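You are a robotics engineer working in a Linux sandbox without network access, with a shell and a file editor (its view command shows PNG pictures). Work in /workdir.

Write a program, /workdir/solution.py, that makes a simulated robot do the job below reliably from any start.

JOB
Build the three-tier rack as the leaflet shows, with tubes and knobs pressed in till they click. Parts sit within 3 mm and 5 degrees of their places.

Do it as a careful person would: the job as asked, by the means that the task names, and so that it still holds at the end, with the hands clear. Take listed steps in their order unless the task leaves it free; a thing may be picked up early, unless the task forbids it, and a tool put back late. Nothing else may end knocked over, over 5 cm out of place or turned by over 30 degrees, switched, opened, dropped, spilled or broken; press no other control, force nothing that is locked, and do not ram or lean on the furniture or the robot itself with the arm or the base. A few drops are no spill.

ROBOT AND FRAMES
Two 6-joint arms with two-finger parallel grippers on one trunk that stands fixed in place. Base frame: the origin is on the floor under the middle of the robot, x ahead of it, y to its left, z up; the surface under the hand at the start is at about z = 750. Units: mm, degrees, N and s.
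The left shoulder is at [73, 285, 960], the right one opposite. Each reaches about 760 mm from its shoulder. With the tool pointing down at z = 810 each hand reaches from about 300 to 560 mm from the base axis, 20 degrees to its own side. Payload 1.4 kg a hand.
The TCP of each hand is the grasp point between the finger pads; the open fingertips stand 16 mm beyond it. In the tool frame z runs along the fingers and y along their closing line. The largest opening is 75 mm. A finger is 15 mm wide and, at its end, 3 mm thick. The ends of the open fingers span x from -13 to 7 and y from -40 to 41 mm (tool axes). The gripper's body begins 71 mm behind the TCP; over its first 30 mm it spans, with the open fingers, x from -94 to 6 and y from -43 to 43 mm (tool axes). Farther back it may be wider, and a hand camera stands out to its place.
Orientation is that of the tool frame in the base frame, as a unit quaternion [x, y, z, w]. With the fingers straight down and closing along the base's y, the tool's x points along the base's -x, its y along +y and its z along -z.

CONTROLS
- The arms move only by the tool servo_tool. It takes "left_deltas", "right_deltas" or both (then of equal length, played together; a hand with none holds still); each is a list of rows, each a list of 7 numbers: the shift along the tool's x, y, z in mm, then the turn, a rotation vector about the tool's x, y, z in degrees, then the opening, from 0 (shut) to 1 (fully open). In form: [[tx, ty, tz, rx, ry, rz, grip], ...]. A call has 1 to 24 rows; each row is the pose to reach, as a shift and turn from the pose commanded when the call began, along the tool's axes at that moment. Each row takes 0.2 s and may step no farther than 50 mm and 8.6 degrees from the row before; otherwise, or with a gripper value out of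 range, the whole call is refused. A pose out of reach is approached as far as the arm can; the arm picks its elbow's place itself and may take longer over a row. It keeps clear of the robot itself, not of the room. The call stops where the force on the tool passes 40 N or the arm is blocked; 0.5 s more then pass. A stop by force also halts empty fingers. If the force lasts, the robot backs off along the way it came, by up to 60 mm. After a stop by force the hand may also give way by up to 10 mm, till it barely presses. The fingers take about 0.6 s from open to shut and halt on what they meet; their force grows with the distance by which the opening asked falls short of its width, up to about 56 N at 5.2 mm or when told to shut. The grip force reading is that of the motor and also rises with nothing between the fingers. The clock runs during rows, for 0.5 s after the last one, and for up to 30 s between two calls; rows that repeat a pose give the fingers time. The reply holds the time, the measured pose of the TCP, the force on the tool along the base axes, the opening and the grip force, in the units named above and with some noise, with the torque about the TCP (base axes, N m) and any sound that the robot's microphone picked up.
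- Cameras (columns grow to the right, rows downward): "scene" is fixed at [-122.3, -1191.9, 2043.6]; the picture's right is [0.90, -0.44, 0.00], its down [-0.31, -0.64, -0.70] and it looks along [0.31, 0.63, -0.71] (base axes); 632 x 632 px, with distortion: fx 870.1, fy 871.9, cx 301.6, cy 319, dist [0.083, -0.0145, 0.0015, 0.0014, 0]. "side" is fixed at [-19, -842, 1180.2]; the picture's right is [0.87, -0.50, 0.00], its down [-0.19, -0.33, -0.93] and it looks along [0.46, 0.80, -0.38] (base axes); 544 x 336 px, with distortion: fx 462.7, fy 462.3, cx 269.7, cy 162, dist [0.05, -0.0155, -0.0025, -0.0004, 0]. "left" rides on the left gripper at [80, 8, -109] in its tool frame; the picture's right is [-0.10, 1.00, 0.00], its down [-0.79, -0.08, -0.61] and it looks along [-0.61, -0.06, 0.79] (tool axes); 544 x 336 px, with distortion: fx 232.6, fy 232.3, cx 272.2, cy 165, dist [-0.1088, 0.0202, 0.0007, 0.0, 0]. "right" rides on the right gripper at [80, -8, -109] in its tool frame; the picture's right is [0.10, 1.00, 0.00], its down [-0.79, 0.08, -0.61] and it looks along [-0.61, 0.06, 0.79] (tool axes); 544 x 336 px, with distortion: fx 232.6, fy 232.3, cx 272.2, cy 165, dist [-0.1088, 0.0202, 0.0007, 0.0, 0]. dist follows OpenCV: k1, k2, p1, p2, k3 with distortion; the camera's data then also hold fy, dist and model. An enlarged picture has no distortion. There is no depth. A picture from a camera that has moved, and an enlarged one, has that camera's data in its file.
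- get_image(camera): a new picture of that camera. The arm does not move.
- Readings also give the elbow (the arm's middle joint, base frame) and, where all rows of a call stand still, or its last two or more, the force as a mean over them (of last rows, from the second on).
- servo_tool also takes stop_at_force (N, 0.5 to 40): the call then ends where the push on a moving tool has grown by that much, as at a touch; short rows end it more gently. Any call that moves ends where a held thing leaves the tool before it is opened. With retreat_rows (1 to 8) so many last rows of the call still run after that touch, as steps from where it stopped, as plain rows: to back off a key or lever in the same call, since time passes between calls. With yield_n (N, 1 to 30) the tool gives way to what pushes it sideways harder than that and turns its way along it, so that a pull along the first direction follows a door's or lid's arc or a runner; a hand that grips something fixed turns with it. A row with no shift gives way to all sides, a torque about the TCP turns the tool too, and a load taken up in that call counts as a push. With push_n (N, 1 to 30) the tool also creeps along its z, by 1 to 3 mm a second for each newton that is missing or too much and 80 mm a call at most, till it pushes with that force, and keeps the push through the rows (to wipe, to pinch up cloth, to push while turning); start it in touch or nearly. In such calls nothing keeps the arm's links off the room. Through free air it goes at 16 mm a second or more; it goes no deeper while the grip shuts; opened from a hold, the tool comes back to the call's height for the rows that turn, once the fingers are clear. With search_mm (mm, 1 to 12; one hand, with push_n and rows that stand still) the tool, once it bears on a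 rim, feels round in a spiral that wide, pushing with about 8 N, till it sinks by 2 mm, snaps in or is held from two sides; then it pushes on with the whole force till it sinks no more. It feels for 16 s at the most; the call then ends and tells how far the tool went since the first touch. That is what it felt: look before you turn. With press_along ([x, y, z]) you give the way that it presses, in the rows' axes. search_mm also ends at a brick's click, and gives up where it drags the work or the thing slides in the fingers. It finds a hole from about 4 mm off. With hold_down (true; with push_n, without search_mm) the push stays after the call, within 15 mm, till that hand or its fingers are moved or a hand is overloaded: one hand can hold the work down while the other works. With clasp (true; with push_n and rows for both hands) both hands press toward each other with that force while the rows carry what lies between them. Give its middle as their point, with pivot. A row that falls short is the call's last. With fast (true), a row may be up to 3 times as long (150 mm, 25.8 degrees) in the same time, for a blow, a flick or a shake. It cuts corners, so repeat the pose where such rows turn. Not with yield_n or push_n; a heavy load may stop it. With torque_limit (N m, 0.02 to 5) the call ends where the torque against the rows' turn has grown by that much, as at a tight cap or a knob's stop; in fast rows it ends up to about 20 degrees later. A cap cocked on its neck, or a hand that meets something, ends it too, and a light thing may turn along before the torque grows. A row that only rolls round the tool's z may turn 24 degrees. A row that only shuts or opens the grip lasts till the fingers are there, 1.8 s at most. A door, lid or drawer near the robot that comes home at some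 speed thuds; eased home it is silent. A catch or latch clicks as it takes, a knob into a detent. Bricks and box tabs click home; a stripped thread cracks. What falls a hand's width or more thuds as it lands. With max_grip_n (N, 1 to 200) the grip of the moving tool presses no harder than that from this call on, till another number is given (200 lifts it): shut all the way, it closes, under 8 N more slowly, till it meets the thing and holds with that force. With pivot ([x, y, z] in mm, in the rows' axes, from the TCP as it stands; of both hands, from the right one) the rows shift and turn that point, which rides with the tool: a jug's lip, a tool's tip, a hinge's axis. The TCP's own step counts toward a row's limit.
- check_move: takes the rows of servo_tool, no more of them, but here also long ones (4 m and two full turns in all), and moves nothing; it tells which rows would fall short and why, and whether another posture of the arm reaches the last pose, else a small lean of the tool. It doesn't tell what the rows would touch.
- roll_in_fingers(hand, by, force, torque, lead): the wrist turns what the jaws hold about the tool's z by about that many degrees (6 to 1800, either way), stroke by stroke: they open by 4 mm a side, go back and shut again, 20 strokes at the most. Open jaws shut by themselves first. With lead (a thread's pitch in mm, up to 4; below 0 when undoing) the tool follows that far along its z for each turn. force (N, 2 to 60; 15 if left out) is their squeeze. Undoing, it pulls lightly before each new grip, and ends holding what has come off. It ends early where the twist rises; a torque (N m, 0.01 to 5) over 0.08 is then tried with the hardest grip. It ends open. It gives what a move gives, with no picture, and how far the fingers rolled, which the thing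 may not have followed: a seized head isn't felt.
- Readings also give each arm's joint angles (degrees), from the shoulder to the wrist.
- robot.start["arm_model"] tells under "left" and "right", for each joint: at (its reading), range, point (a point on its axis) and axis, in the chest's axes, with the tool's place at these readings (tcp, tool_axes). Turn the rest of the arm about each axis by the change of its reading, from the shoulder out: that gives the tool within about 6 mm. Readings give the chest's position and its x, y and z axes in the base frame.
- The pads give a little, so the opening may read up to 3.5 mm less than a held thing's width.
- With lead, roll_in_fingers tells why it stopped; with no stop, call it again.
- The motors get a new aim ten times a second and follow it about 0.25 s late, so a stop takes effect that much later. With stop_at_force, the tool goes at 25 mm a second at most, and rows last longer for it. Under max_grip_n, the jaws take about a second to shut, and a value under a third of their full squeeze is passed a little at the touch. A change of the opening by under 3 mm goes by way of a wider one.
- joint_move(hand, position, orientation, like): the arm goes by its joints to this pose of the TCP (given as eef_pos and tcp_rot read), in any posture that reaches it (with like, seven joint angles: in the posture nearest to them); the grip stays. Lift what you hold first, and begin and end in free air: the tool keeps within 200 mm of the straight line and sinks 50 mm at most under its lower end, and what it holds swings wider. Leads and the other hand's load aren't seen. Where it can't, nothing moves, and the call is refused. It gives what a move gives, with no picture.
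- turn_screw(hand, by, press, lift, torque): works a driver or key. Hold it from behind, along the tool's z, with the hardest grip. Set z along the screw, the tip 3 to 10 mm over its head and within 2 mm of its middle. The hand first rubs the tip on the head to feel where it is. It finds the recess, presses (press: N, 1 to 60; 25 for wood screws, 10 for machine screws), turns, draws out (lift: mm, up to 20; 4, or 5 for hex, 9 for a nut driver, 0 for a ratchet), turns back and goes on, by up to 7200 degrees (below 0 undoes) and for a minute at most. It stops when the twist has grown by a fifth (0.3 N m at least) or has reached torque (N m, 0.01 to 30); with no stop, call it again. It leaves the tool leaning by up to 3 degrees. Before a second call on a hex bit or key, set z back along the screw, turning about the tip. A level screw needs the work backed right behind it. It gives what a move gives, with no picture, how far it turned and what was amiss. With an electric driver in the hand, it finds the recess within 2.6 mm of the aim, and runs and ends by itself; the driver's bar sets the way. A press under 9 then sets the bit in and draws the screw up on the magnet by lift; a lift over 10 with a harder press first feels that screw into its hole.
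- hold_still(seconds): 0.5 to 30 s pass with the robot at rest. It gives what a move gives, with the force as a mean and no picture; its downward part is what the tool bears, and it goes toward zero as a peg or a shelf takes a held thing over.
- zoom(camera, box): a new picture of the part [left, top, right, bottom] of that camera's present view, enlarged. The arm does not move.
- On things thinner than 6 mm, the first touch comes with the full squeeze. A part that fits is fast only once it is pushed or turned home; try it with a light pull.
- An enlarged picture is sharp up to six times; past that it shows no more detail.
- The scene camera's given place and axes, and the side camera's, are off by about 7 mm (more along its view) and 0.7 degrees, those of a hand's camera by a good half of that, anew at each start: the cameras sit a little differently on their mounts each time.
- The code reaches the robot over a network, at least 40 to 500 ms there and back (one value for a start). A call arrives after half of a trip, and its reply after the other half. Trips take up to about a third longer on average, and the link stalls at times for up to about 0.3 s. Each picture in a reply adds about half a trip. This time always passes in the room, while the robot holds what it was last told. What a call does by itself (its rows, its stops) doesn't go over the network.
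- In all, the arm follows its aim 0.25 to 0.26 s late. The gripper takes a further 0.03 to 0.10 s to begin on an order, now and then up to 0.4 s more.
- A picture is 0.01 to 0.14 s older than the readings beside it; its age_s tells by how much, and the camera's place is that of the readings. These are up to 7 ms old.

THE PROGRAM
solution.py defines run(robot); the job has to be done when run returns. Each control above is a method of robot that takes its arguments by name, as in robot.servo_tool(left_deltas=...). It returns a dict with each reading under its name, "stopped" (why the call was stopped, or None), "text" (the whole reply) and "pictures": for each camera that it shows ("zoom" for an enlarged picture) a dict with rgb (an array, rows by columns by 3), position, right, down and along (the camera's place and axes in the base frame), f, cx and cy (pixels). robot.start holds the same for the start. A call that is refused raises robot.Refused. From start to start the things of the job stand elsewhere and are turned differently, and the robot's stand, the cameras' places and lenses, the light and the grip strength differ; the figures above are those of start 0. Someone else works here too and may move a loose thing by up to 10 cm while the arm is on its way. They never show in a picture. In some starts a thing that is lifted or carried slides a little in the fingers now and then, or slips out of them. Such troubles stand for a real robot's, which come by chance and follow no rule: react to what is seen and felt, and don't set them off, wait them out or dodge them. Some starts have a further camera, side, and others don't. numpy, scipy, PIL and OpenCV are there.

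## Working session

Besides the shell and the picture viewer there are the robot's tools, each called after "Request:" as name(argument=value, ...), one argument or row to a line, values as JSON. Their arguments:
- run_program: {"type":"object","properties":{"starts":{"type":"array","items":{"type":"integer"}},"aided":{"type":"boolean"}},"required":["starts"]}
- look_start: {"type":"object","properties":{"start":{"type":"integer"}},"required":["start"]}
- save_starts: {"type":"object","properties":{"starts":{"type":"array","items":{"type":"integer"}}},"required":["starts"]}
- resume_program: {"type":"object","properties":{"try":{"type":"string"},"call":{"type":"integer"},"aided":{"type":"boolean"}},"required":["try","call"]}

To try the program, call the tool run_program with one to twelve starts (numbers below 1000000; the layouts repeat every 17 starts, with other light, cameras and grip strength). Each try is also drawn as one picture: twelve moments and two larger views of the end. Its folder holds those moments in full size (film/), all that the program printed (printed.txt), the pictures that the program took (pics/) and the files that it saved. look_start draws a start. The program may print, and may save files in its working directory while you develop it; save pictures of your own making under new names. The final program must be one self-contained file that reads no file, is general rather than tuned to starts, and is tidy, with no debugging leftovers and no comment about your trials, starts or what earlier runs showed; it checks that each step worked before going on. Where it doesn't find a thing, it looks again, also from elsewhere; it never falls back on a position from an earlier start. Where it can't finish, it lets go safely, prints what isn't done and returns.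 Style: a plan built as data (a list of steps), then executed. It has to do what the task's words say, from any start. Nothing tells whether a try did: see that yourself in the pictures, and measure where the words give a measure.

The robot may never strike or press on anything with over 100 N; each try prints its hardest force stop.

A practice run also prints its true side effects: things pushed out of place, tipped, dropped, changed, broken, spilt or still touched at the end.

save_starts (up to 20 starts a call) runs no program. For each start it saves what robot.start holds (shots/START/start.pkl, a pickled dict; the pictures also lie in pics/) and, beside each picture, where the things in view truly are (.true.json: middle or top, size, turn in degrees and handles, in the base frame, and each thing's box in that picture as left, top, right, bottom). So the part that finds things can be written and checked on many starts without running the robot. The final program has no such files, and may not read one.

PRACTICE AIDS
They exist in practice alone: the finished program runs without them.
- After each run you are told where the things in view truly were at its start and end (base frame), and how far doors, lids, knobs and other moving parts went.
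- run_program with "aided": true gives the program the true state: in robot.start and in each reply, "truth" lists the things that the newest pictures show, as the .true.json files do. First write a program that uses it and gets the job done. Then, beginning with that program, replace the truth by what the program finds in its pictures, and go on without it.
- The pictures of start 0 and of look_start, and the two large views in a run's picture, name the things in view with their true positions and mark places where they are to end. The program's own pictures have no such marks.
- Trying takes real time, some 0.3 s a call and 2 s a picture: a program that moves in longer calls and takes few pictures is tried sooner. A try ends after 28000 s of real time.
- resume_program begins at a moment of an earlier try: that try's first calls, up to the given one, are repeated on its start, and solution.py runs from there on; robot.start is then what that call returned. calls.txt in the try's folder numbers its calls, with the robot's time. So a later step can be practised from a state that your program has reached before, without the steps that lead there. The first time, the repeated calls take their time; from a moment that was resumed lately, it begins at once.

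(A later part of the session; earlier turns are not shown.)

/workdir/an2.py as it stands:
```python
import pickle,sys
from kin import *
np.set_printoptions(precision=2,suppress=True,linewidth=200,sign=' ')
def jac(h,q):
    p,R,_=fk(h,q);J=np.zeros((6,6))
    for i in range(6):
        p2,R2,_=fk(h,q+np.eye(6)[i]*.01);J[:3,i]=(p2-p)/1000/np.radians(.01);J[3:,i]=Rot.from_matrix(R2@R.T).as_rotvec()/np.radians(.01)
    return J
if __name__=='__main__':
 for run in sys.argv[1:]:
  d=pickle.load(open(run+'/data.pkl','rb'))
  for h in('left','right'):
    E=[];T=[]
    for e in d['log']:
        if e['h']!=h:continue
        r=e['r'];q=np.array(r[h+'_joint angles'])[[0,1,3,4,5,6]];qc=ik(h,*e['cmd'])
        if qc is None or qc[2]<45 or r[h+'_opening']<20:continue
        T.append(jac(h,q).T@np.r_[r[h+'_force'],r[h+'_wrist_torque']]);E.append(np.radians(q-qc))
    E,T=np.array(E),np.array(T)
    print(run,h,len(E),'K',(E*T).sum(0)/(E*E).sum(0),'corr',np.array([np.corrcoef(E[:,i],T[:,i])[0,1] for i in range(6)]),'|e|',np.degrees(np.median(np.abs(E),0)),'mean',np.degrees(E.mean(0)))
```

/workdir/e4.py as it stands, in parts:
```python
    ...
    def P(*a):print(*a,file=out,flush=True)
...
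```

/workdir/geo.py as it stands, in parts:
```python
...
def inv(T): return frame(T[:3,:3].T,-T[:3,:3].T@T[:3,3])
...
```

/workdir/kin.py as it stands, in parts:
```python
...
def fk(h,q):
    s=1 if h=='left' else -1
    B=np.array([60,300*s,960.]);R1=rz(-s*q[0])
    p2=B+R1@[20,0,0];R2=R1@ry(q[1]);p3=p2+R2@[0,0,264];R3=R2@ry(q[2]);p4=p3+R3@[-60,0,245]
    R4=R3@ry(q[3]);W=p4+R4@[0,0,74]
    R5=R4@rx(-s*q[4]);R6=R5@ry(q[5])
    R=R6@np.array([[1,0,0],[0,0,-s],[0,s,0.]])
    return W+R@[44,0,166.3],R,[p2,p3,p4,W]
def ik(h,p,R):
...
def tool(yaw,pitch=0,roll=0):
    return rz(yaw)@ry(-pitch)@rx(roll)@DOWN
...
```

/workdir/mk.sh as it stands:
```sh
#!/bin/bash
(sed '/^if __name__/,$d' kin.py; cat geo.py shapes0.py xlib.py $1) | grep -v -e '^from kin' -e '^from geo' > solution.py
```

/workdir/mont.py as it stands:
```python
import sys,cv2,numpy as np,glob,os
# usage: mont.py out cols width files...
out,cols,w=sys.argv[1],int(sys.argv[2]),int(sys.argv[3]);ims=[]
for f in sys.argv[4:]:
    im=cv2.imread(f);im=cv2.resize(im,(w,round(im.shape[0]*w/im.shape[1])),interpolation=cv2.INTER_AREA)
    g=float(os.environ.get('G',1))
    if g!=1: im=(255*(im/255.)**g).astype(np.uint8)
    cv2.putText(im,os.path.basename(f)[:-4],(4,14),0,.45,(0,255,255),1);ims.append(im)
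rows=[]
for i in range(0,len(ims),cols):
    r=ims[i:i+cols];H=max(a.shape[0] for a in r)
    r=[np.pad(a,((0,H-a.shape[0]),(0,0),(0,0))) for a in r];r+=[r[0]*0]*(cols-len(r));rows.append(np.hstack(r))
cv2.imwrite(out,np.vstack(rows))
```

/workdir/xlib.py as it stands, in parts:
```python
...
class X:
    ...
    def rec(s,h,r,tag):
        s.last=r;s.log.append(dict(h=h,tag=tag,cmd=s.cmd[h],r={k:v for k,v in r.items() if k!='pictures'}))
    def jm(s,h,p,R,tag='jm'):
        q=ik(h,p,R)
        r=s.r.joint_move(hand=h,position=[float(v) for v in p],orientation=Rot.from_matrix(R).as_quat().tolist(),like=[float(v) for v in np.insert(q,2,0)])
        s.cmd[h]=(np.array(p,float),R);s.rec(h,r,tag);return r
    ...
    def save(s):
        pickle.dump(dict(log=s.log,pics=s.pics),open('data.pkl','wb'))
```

```bash
cd /workdir; R=$(ls -d runs/* | tail -1); cat $R/out.txt
```

```text
touch 8.4 p [355.6 -33.9 779.5] p-c [  1.6   3.1  28.5] dq [ 0.1 -3.3 -1.5  4.3 -0.1  0.3] F [ 1.7  2.6  1. ] [-0.06, 0.02, -0.01] stopped in row 12 (right hand): the force on the tool changed by as much as was asked; the commanded pose now lies on the row's line, as far along as the tool got {}
touch 15.9 p [354.8 -34.5 781.7] p-c [  0.8   2.5  30.7] dq [ 0.3 -5.2 -1.2  6.   0.2  0.3] F [-0.5  0.4  1.1] [-0.07, 0.02, -0.01] stopped in row 8 (right hand): the force on the tool changed by as much as was asked; the commanded pose now lies on the row's line, as far along as the tool got {}
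deeper 17.4 p [354.9 -34.6 781.5] p-c [  0.9   2.4  34.5] dq [ 0.2 -6.  -1.3  6.9  0.2  0.3] F [-0.4  0.3  3.9] [-0.09, 0.07, -0.01] None {}
deeper 18.8 p [354.8 -34.6 781.2] p-c [  0.8   2.4  38.2] dq [ 0.2 -6.7 -1.3  7.6  0.2  0.3] F [-2.5 -1.6  5.3] [-0.08, 0.03, -0.02] None {}
deeper 20.1 p [354.8 -34.7 780.8] p-c [  0.8   2.3  41.8] dq [ 0.2 -7.4 -1.3  8.4  0.1  0.3] F [-3.2 -1.4  8.3] [-0.09, 0.1, -0.04] None {}
deeper 21.5 p [354.8 -34.7 780.5] p-c [  0.8   2.3  45.5] dq [ 0.2 -8.1 -1.3  9.1  0.1  0.3] F [-4.2 -2.9 11.5] [-0.15, 0.07, -0.03] None {}
hover 0 0 q 0.83 0.65 err [ 2.4 -3.   6.3] tilt [-0.1 -1.7  0. ] G [24.9 -1.8 54. ] lag [-0.2 -0.6 -0.8  0.8 -0.3 -0.1]
hover 0 1 q 0.79 0.62 err [-2.2 -2.3 -8.4] tilt [ 0.5 -0.5  0. ] G [25.4 -1.9 53.7] lag [-0.3  0.3 -0.6  0.8 -0.6 -0.2]
hover 0 2 q 0.81 0.65 err [ 0.4 -0.7 -3.5] tilt [ 0.3 -0.7  0. ] G [24.8 -2.1 54.4] lag [-0.4  0.6 -0.5  0.6 -0.7 -0.5]
hover 0 3 q 0.85 0.65 err [ 1.   0.8  4.4] tilt [-0.5  0.9 -0. ] G [24.9 -1.7 53.8] lag [-0.3  0.1 -0.6  0.7 -0.4 -0.3]
touch 42.7 p [ 437.1   11.9  875. ] p-c [  0.7   0.1  17.8] dq [-0.2 -1.5 -1.6  2.6 -0.3 -0.2] F [-2.1 -2.3 -0.8] [0.05, -0.03, 0.03] stopped in row 9 (right hand): the force on the tool changed by as much as was asked; the commanded pose now lies on the row's line, as far along as the tool got {}
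push 44.0 p [ 436.8   12.3  874.9] p-c [-0.4  0.4  2.9] dq [ 0.1 -0.2 -0.3  0.5  0.2  0. ] F [ 1.5  0.9  1.6] [-0.05, 0.06, 0.04] None {}
push 45.2 p [ 437.    12.2  874.7] p-c [-0.2  0.3  5.7] dq [ 0.1 -0.4 -0.7  1.1  0.2  0. ] F [-0.3  0.1  2.3] [-0.04, 0.08, 0.0] None {}
push 46.4 p [ 437.2   12.   874.6] p-c [-0.1  0.1  8.6] dq [ 0.  -0.6 -1.1  1.6  0.2  0. ] F [ 1.5  1.1  3.5] [-0.04, 0.14, 0.02] None {}
push 47.6 p [ 437.4   12.2  874.4] p-c [  0.    0.3  11.4] dq [ 0.  -0.9 -1.3  2.   0.2  0. ] F [ 2.   1.3  6. ] [-0.09, 0.21, 0.02] None {}
push 48.8 p [ 437.6   12.6  874.2] p-c [  0.1   0.7  14.2] dq [ 0.1 -1.1 -1.6  2.3  0.2  0.2] F [ 1.9  1.1  7.9] [-0.11, 0.22, 0.05] None {}
push 49.9 p [ 437.6   12.9  874. ] p-c [  0.1   1.   17. ] dq [ 0.2 -1.5 -1.4  2.3  0.2  0.2] F [ 1.3  0.7  8.6] [-0.14, 0.28, 0.04] None {}
push 51.1 p [ 438.3   14.4  874. ] p-c [  0.7   2.5  20. ] dq [ 0.2 -1.8 -1.6  2.4  0.1  0.3] F [ 0.3  0.2  9. ] [-0.15, 0.23, 0.0] None {}
push 52.3 p [ 440.    17.2  873.6] p-c [  2.3   5.3  22.6] dq [ 0.3 -2.  -1.5  1.6 -0.   0.3] F [ 0.1  0.7  8.8] [-0.13, 0.2, 0.03] None {}
push 53.5 p [ 441.8   18.7  872.9] p-c [  4.    6.8  24.9] dq [ 0.2 -2.2 -1.6  1.1 -0.2  0.3] F [-0.5  0.1  8. ] [-0.11, 0.15, 0.01] None {}
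idle 54.9 p [ 442.7   20.   872.8] p-c [  4.9   8.1  24.8] dq [ 0.3 -2.2 -1.3  0.4 -0.2  0.4] F [-0.3  0.2  7.5] [-0.06, 0.15, 0.01] None {}
open 56.3 p [ 437.9   15.3  855.2] p-c [ 0.1  3.4  7.2] dq [ 0.3 -0.7 -0.5  0.5  0.1  0.4] F [ 0.3  0.1  2.1] [0.02, 0.01, 0.03] None {}
hover 1 0 q 0.78 0.68 err [ 7.4 -2.9 15.9] tilt [-1.  -0.7 -0. ] G [26.3 -1.7 49.8] lag [-0.2 -0.7 -0.4  0.7 -0.4 -0.5]
hover 1 1 q 0.78 0.66 err [ 1.2  1.6  0. ] tilt [-0.1 -0.1 -0. ] G [26.  -1.6 50. ] lag [-0.2 -0.6 -0.6  0.7 -0.5 -0.4]
hover 1 2 q 0.75 0.71 err [-0.2 -1.3 -4.9] tilt [-0.3 -0.2 -0. ] G [26.3 -1.3 51.7] lag [-0.4 -0.3 -0.5  0.7 -0.6 -0.3]
hover 1 3 q 0.78 0.60 err [ 0.3  0.4 -1.1] tilt [ 0.1  0.5 -0. ] G [26.3 -1.7 51.8] lag [-0.3 -0.2 -0.4  0.5 -0.3 -0.3]
touch 76.2 p [439.1 -64.6 873.6] p-c [  0.7   0.1  26.8] dq [-0.2 -2.4 -2.7  4.7 -0.3 -0.1] F [ 0.6  0.8  0.5] [-0.01, 0.01, 0.01] stopped in row 5 (right hand): the force on the tool changed by as much as was asked; the commanded pose now lies on the row's line, as far along as the tool got {}
push_n8 79.5 p [438.4 -65.4 859.4] p-c [ 0.  -0.7 12.6] dq [-0.2 -1.3 -1.1  2.3 -0.1 -0.1] F [-0.3 -1.   5.4] [0.12, 0.24, 0.04] None {'heard': 'snap'}
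push_n14 82.7 p [438.5 -65.6 858.5] p-c [ 0.1 -0.9 11.7] dq [-0.1 -1.4 -0.7  1.6 -0.  -0.1] F [-0.7 -1.  14. ] [-0.04, 0.46, 0.03] None {}
push_n20 85.9 p [440.7 -65.1 857.7] p-c [ 2.3 -0.4 10.9] dq [-0.2 -1.6  0.   0.2 -0.  -0.1] F [-3.3 -2.9 19.1] [0.08, 0.48, 0.0] None {}
push_n27 89.1 p [475.5 -56.1 855.9] p-c [ 37.1   8.6   9.1] dq [ -1.3   0.    1.2 -10.7   0.7  -0.2] F [-4.7 -6.1 23.2] [0.35, 0.84, 0.17] None {}
idle 90.5 p [481.5 -53.1 855.7] p-c [ 43.1  11.6   8.9] dq [ -1.3   0.4   1.3 -12.8   0.9   0. ] F [-2.1 -5.5 18.9] [0.28, 0.72, 0.06] None {}
open 91.9 p [460.  -60.4 808.7] p-c [ 21.6   4.3 -38.1] dq [ -0.8   4.7   3.8 -13.6   0.7   0. ] F [-0.  -2.   6.7] [0.15, -0.05, -0.03] None {}
hover 2 0 q 0.14 0.68 err [  4.3  -5.8 -11.2] tilt [-0.9  0.4 -0. ] G [25.9 -1.9 56. ] lag [-0.3 -0.5 -0.5  0.7 -0.4 -0.5]
hover 2 1 q 0.13 0.71 err [ 2.9 -4.8 -2.2] tilt [-2.8  0.5  0. ] G [26.3 -1.7 53.2] lag [-0.2 -0.5 -0.5  0.6 -0.4 -0.1]
hover 2 2 q 0.11 0.68 err [-3.8 -5.1 -0.9] tilt [ 2.6  0.2 -0.1] G [27.3 -1.6 51.3] lag [-0.4 -0.7 -0.5  0.8 -0.6 -0.4]
hover 2 3 q 0.14 0.68 err [ 4.   1.5 -6.4] tilt [ 3.4 -0.5 -0.1] G [27.2 -1.6 52.4] lag [-0.5  0.  -0.5  0.4 -0.8 -0.7]
touch 113.4 p [ 268.5   29.3  872.3] p-c [ 1.3  0.5  5. ] dq [-0.3 -0.3 -0.7  0.9 -0.4 -0.3] F [-0.6  0.2  1.3] [-0.04, 0.08, 0.04] None {}
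push_n25 116.7 p [ 275.9   45.8  826.8] p-c [  8.7  17.  -40.5] dq [  0.1   5.    4.7 -14.1  -0.2   0.1] F [ 0.  -1.2  8.2] [-0.36, 0.25, 0.02] None {}
push_n25 119.9 p [ 288.4   67.5  814.9] p-c [ 21.2  38.7 -52.4] dq [  0.3   7.9   6.3 -24.9  -0.1   0.3] F [-1.3 -4.  19.9] [-0.3, 0.29, 0.07] None {}
idle 121.3 p [ 289.    68.3  814.8] p-c [ 21.8  39.5 -52.5] dq [  0.3   7.9   6.4 -25.3  -0.1   0.3] F [-2.6 -6.1 24.9] [-0.28, 0.33, 0.09] None {}
open 122.7 p [ 296.6   78.5  814.7] p-c [ 29.4  49.7 -52.6] dq [  0.3   8.8   6.7 -29.6   0.4   0.5] F [-0.9 -4.4 20. ] [0.11, 0.26, 0.09] None {}
```

```bash
cd /workdir; R=$(ls -d runs/* | tail -1); python3 mont.py v/b.png 2 900 $R/fit03.png $R/fit13.png; G=0.6 python3 mont.py v/c.png 4 450 $R/in0.png $R/pressed0.png $R/in1.png $R/touch30.png; python3 -c "
import cv2,numpy as np
cv2.imwrite('v/a.png',np.vstack([cv2.imread('v/b.png'),cv2.imread('v/c.png')]))"
```

```text
(no output)
```

View /workdir/v/a.png

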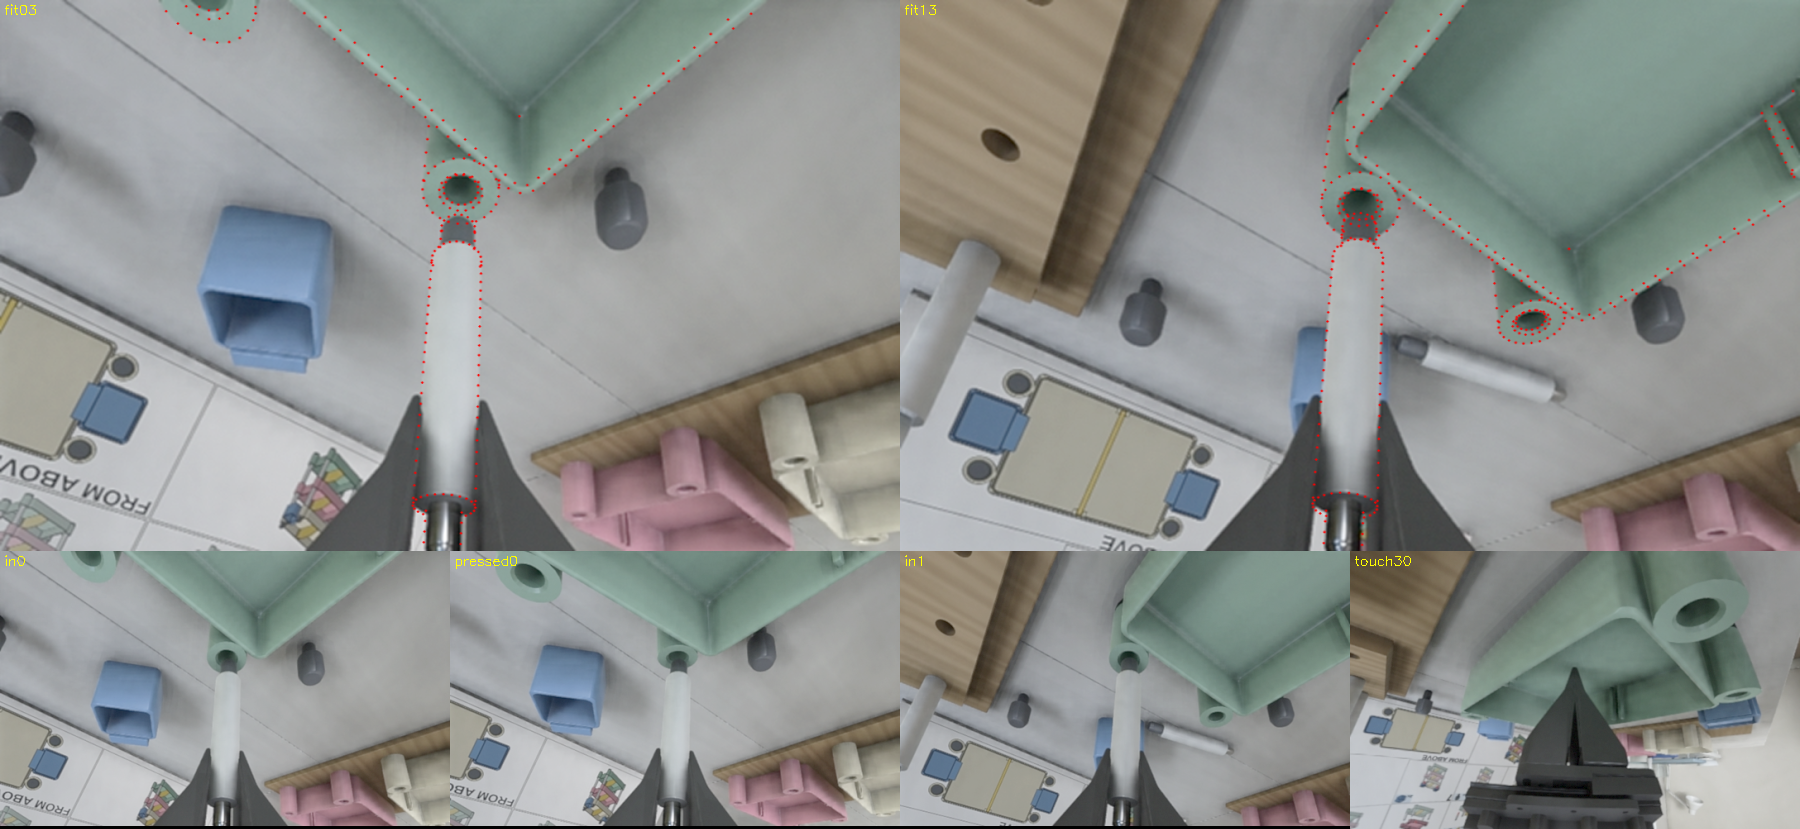

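```bash
cd /workdir
cat > e5.py <<'E'
def run(robot):
    x=X(robot);h='right'
    x.jm('left',[150,560,1000],tool(60,10))
    def go(qs,tag,hold=0):
        p0,R0=x.cmd[h];rows=[]
        for q in qs:
            p,R,_=fk(h,q);rows.append([*(R0.T@(p-p0)).tolist(),*Rot.from_matrix(R0.T@R).as_rotvec(degrees=True).tolist(),1])
        r=robot.servo_tool(right_deltas=rows+[rows[-1]]*hold);x.cmd[h]=(p,R);x.rec(h,r,tag);x.log[-1]['qc']=np.array(qs[-1])
    rng=np.random.default_rng(0)
    p,R=np.array([380,-50,930.]),tool(40,25);q0=ik(h,p,R);x.jm(h,p,R)
    go([q0-2],'pre');go([q0-1,q0],'stair')
    for k in range(1,13):go([q0+.1*k],'stair')
    for k in range(1,13):go([q0+1.2-.25*k],'stair')
    for p,R in((np.array([380,-50,930.]),tool(40,25)),(np.array([330,30,1050.]),tool(50,33))):
        q0=ik(h,p,R);x.jm(h,p,R)
        for n,hold in((2,0),(4,0),(4,2)):
            for s in(np.array([1,1,1,-1,1,1]),np.array([-1,-1,1,1,-1,-1])):
                for k in range(4):
                    q=q0+rng.normal(size=6)*.2;pre=q-s*2.2
                    go([pre,pre]+[pre+(q-pre)*(j+1)/n for j in range(n)],f'run{n}{hold}',hold);x.log[-1]['s']=s
        for k in range(8):
            q=q0+rng.normal(size=6)*.5;A=np.array([.35,.8,.9,.6,.55,.55])*np.array([1,1,-1,1,1,1])
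            go([q+A*a for a in(2.2,-2.2,2,-1.8,1.6,-1.4,1.2,-1,.7,-.4,0)],'dither')
    x.save()
E
./mk.sh e5.py
cat > an3.py <<'E'
import pickle,sys
from an2 import *
np.set_printoptions(precision=2,suppress=True,linewidth=200,sign=' ',floatmode='fixed')
def qread(h,r):
    q=np.array(r[h+'_joint angles'])[[0,1,3,4,5,6]];p,R,_=fk(h,q);J=jac(h,q);J[:3]*=np.radians(1)*1000
    e=np.r_[r[h+'_eef_pos']-p,(Rot.from_quat(r[h+'_tcp_rot'])*Rot.from_matrix(R).inv()).as_rotvec(degrees=True)];w=1/np.array([.1,.1,.1,.05,.05,.05])**2
    return q+np.linalg.solve(J.T@(J*w[:,None])+np.eye(6)/.035**2,J.T@(w*e))
for n,run in enumerate(sys.argv[1:]):
    L=[e for e in pickle.load(open(run+'/data.pkl','rb'))['log'] if 'qc' in e];print(run)
    if n==0:print(np.array([qread('right',e['r'])-e['qc'] for e in L if e['tag']=='stair']).T)
    L=[e for e in L if e['tag'][0] in 'rd'];i=0
    while i<len(L):
        k=8 if L[i]['tag']=='dither' else 4;B=L[i:i+k];i+=k
        E=np.array([qread('right',e['r'])-e['qc'] for e in B]);P=np.array([e['r']['right_eef_pos']-e['cmd'][0] for e in B])
        print(B[0]['tag'],'lag',(E*B[0].get('s',1)).mean(0),'sd',E.std(0),'psd',P.std(0), P.mean(0) if k==8 else '')
E
```

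```text
(no output)
```

Request:
run_program(
  starts=[13,2],
)

```text
start 13: the program ran to its end; ended at 156 s after 94 calls; force stops 0; side effects: none; picture: runs/009_start13/film.png
truly, at the start (base frame, mm): green bottom tray middle [354.0, -37.0, 773.0], turned -178.0 degrees; pink middle tray middle [534.0, 339.0, 777.0], turned -92.0 degrees; cream top tray middle [394.0, 344.0, 777.0], turned -92.0 degrees; hanging cup middle [278.0, 79.0, 774.0], turned -92.0 degrees; hanging cup middle [545.0, -5.0, 774.0], turned 34.0 degrees; tray divider middle [345.0, -180.0, 781.0], turned -90.0 degrees; tray divider middle [345.0, -250.0, 781.0], turned -90.0 degrees; tray divider middle [345.0, -320.0, 781.0], turned -90.0 degrees; rack tube middle [560.0, -166.0, 808.0], turned 90.0 degrees; rack tube middle [560.0, -222.0, 808.0], turned 90.0 degrees; rack tube middle [560.0, -278.0, 808.0], turned 90.0 degrees; rack tube middle [560.0, -334.0, 808.0], turned 90.0 degrees; rack tube middle [505.0, -166.0, 808.0], turned 90.0 degrees; rack tube middle [505.0, -222.0, 808.0], turned 90.0 degrees; rack tube middle [505.0, -278.0, 808.0], turned 90.0 degrees; rack tube middle [505.0, -334.0, 808.0], turned 90.0 degrees
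truly, at the end (base frame, mm): green bottom tray middle [354.0, -37.0, 773.0], turned -178.0 degrees; pink middle tray middle [534.0, 339.0, 777.0], turned -92.0 degrees; cream top tray middle [394.0, 344.0, 777.0], turned -92.0 degrees; hanging cup middle [278.0, 79.0, 774.0], turned -92.0 degrees; hanging cup middle [545.0, -5.0, 774.0], turned 34.0 degrees; tray divider middle [345.0, -180.0, 781.0], turned -90.0 degrees; tray divider middle [345.0, -250.0, 781.0], turned -90.0 degrees; tray divider middle [345.0, -320.0, 781.0], turned -90.0 degrees; rack tube middle [560.0, -166.0, 808.0], turned 90.0 degrees; rack tube middle [560.0, -222.0, 808.0], turned 90.0 degrees; rack tube middle [560.0, -278.0, 808.0], turned 90.0 degrees; rack tube middle [560.0, -334.0, 808.0], turned 90.0 degrees; rack tube middle [505.0, -166.0, 808.0], turned 90.0 degrees; rack tube middle [505.0, -222.0, 808.0], turned 90.0 degrees; rack tube middle [505.0, -278.0, 808.0], turned 90.0 degrees; rack tube middle [505.0, -334.0, 808.0], turned 90.0 degrees

start 2: the program ran to its end; ended at 156 s after 94 calls; force stops 0; side effects: none; picture: runs/009_start2/film.png
truly, at the start (base frame, mm): green bottom tray middle [492.0, 184.0, 773.0], turned -14.0 degrees; pink middle tray middle [625.0, 447.0, 775.0], turned -176.0 degrees; cream top tray middle [400.0, 415.0, 777.0], turned -90.0 degrees; hanging cup middle [296.0, 278.0, 779.0], turned 107.0 degrees; hanging cup middle [281.0, 546.0, 779.0], turned 2.0 degrees; tray divider middle [334.0, -86.0, 781.0], turned -88.0 degrees; tray divider middle [336.0, -156.0, 781.0], turned -88.0 degrees; tray divider middle [339.0, -226.0, 781.0], turned -88.0 degrees; rack tube middle [548.0, -64.0, 808.0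], turned 92.0 degrees; rack tube middle [550.0, -120.0, 808.0], turned 92.0 degrees; rack tube middle [552.0, -176.0, 808.0], turned 92.0 degrees; rack tube middle [554.0, -232.0, 808.0], turned 92.0 degrees; rack tube middle [493.0, -66.0, 808.0], turned 92.0 degrees; rack tube middle [495.0, -122.0, 808.0], turned 92.0 degrees; rack tube middle [497.0, -178.0, 808.0], turned 92.0 degrees; rack tube middle [499.0, -234.0, 808.0], turned 92.0 degrees
truly, at the end (base frame, mm): green bottom tray middle [492.0, 184.0, 773.0], turned -14.0 degrees; pink middle tray middle [625.0, 447.0, 775.0], turned -176.0 degrees; cream top tray middle [400.0, 415.0, 777.0], turned -90.0 degrees; hanging cup middle [296.0, 278.0, 779.0], turned 107.0 degrees; hanging cup middle [281.0, 546.0, 779.0], turned 2.0 degrees; tray divider middle [334.0, -86.0, 781.0], turned -88.0 degrees; tray divider middle [336.0, -156.0, 781.0], turned -88.0 degrees; tray divider middle [339.0, -226.0, 781.0], turned -88.0 degrees; rack tube middle [548.0, -64.0, 808.0], turned 92.0 degrees; rack tube middle [550.0, -120.0, 808.0], turned 92.0 degrees; rack tube middle [552.0, -176.0, 808.0], turned 92.0 degrees; rack tube middle [554.0, -232.0, 808.0], turned 92.0 degrees; rack tube middle [493.0, -66.0, 808.0], turned 92.0 degrees; rack tube middle [495.0, -122.0, 808.0], turned 92.0 degrees; rack tube middle [497.0, -178.0, 808.0], turned 92.0 degrees; rack tube middle [499.0, -234.0, 808.0], turned 92.0 degrees
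```

```bash
cd /workdir; python3 an3.py $(ls -d runs/* | tail -2)
```

```text
runs/009_start13
[[-0.27 -0.20 -0.24 -0.32 -0.33 -0.14 -0.13 -0.10 -0.08 -0.13 -0.16 -0.26 -0.33 -0.16 -0.11  0.08  0.28  0.34  0.24  0.19  0.31  0.12  0.18  0.25  0.11]
 [-0.76 -0.68 -0.78 -0.55 -0.64 -0.66 -0.56 -0.54 -0.45 -0.53 -0.50 -0.61 -0.61 -0.32 -0.11  0.20  0.41  0.65  0.89  0.85  0.95  0.91  0.86  1.07  0.97]
 [-0.24 -0.22 -0.18 -0.30 -0.39 -0.49 -0.33 -0.41 -0.47  0.09  0.01 -0.10 -0.19  0.05  0.29  0.26  0.32  0.34  0.29  0.25  0.19  0.17  0.30  0.22  0.10]
 [-0.70 -0.28 -0.38  0.02 -0.08 -0.16  0.01 -0.10 -0.17 -0.30 -0.11 -0.20 -0.30  0.18  0.30  0.47  0.43  0.64  0.69  0.64  0.62  0.49  0.53  0.67  0.70]
 [-0.65 -0.38 -0.49 -0.59 -0.68 -0.28 -0.38 -0.49 -0.17 -0.31 -0.36 -0.46 -0.50 -0.24 -0.08  0.18  0.44  0.46  0.43  0.47  0.72  0.15  0.40  0.47  0.43]
 [-0.32 -0.16 -0.24 -0.35 -0.43 -0.11 -0.20 -0.33 -0.14 -0.17 -0.25 -0.35 -0.11  0.11  0.06  0.28  0.26  0.50  0.19 -0.01  0.26  0.04  0.35  0.24  0.15]]
run20 lag [-0.21 -0.88 -0.40 -0.30 -0.33 -0.32] sd [ 0.11  0.16  0.12  0.17  0.12  0.10] psd [ 0.44  0.54  0.86] 
run20 lag [-0.34 -0.80 -0.30 -0.65 -0.40 -0.38] sd [ 0.07  0.15  0.22  0.12  0.04  0.07] psd [ 0.62  0.53  0.57] 
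run40 lag [-0.21 -0.77 -0.26 -0.40 -0.42 -0.27] sd [ 0.03  0.18  0.01  0.20  0.15  0.10] psd [ 0.45  0.61  1.05] 
run40 lag [-0.31 -0.62 -0.27 -0.59 -0.57 -0.40] sd [ 0.10  0.21  0.16  0.06  0.06  0.10] psd [ 0.82  0.59  0.67] 
run42 lag [-0.19 -0.74 -0.23 -0.34 -0.42 -0.24] sd [ 0.07  0.09  0.17  0.11  0.18  0.09] psd [ 0.34  0.16  0.90] 
run42 lag [-0.33 -0.75 -0.47 -0.41 -0.65 -0.41] sd [ 0.06  0.05  0.11  0.08  0.06  0.11] psd [ 0.69  0.42  0.47] 
dither lag [ 0.09  0.04  0.18 -0.01  0.07 -0.06] sd [ 0.06  0.10  0.11  0.13  0.07  0.07] psd [ 0.60  0.22  0.65] [-0.95 -0.23 -1.19]
run20 lag [-0.33 -0.70 -0.71 -0.46 -0.46 -0.24] sd [ 0.05  0.13  0.26  0.16  0.15  0.11] psd [ 0.36  0.21  0.80] 
run20 lag [-0.30 -0.67 -0.18 -0.76 -0.42 -0.48] sd [ 0.16  0.13  0.24  0.06  0.19  0.16] psd [ 0.84  0.76  0.49] 
run40 lag [-0.24 -0.66 -0.25 -0.32 -0.32 -0.25] sd [ 0.02  0.24  0.26  0.19  0.11  0.07] psd [ 0.23  0.57  1.08] 
run40 lag [-0.33 -0.79 -0.33 -0.62 -0.45 -0.33] sd [ 0.01  0.25  0.32  0.25  0.06  0.09] psd [ 0.51  0.49  0.91] 
run42 lag [-0.27 -0.52 -0.39 -0.32 -0.48 -0.15] sd [ 0.06  0.19  0.21  0.27  0.07  0.10] psd [ 0.38  0.41  0.71] 
run42 lag [-0.24 -0.65 -0.22 -0.64 -0.40 -0.22] sd [ 0.13  0.13  0.12  0.22  0.20  0.05] psd [ 0.45  0.52  0.76] 
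dither lag [-0.02 -0.09  0.41 -0.18 -0.03 -0.03] sd [ 0.05  0.09  0.15  0.13  0.08  0.10] psd [ 0.27  0.19  0.82] [-0.34 -0.49 -1.52]
runs/009_start2
run20 lag [-0.24 -0.69 -0.67 -0.31 -0.41 -0.36] sd [ 0.07  0.08  0.11  0.12  0.15  0.13] psd [ 0.59  0.25  0.62] 
run20 lag [-0.32 -0.83 -0.40 -0.53 -0.33 -0.36] sd [ 0.10  0.12  0.19  0.16  0.11  0.17] psd [ 0.34  0.55  0.53] 
run40 lag [-0.30 -0.75 -0.63 -0.53 -0.60 -0.36] sd [ 0.03  0.05  0.06  0.11  0.10  0.14] psd [ 0.29  0.27  0.11] 
run40 lag [-0.30 -0.77 -0.36 -0.70 -0.45 -0.42] sd [ 0.07  0.08  0.18  0.17  0.13  0.15] psd [ 0.41  0.33  0.36] 
run42 lag [-0.28 -0.77 -0.24 -0.23 -0.51 -0.31] sd [ 0.05  0.06  0.14  0.13  0.12  0.06] psd [ 0.40  0.22  0.99] 
run42 lag [-0.27 -0.80 -0.33 -0.56 -0.47 -0.47] sd [ 0.09  0.07  0.10  0.09  0.17  0.13] psd [ 0.24  0.41  0.54] 
dither lag [ 0.10  0.05  0.20 -0.05  0.05  0.02] sd [ 0.06  0.09  0.07  0.14  0.08  0.04] psd [ 0.50  0.50  0.75] [-0.96 -0.06 -1.33]
run20 lag [-0.21 -0.72 -0.59 -0.34 -0.32 -0.30] sd [ 0.10  0.14  0.23  0.11  0.14  0.05] psd [ 0.44  0.53  1.10] 
run20 lag [-0.26 -0.78 -0.06 -0.64 -0.36 -0.39] sd [ 0.10  0.05  0.07  0.10  0.17  0.06] psd [ 0.54  0.14  0.47] 
run40 lag [-0.25 -0.59 -0.43 -0.41 -0.29 -0.26] sd [ 0.05  0.11  0.15  0.12  0.19  0.10] psd [ 0.47  0.26  0.64] 
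run40 lag [-0.22 -0.64 -0.02 -0.65 -0.37 -0.36] sd [ 0.05  0.14  0.23  0.24  0.14  0.05] psd [ 0.84  0.93  0.74] 
run42 lag [-0.32 -0.73 -0.16 -0.10 -0.59 -0.35] sd [ 0.05  0.18  0.25  0.23  0.11  0.06] psd [ 0.27  0.30  2.04] 
run42 lag [-0.24 -0.76 -0.35 -0.49 -0.32 -0.34] sd [ 0.05  0.10  0.10  0.13  0.11  0.05] psd [ 0.25  0.27  0.41] 
dither lag [-0.00  0.02  0.34 -0.15  0.06  0.04] sd [ 0.04  0.11  0.14  0.17  0.11  0.06] psd [ 0.15  0.30  0.72] [-0.09 -0.37 -1.90]
```

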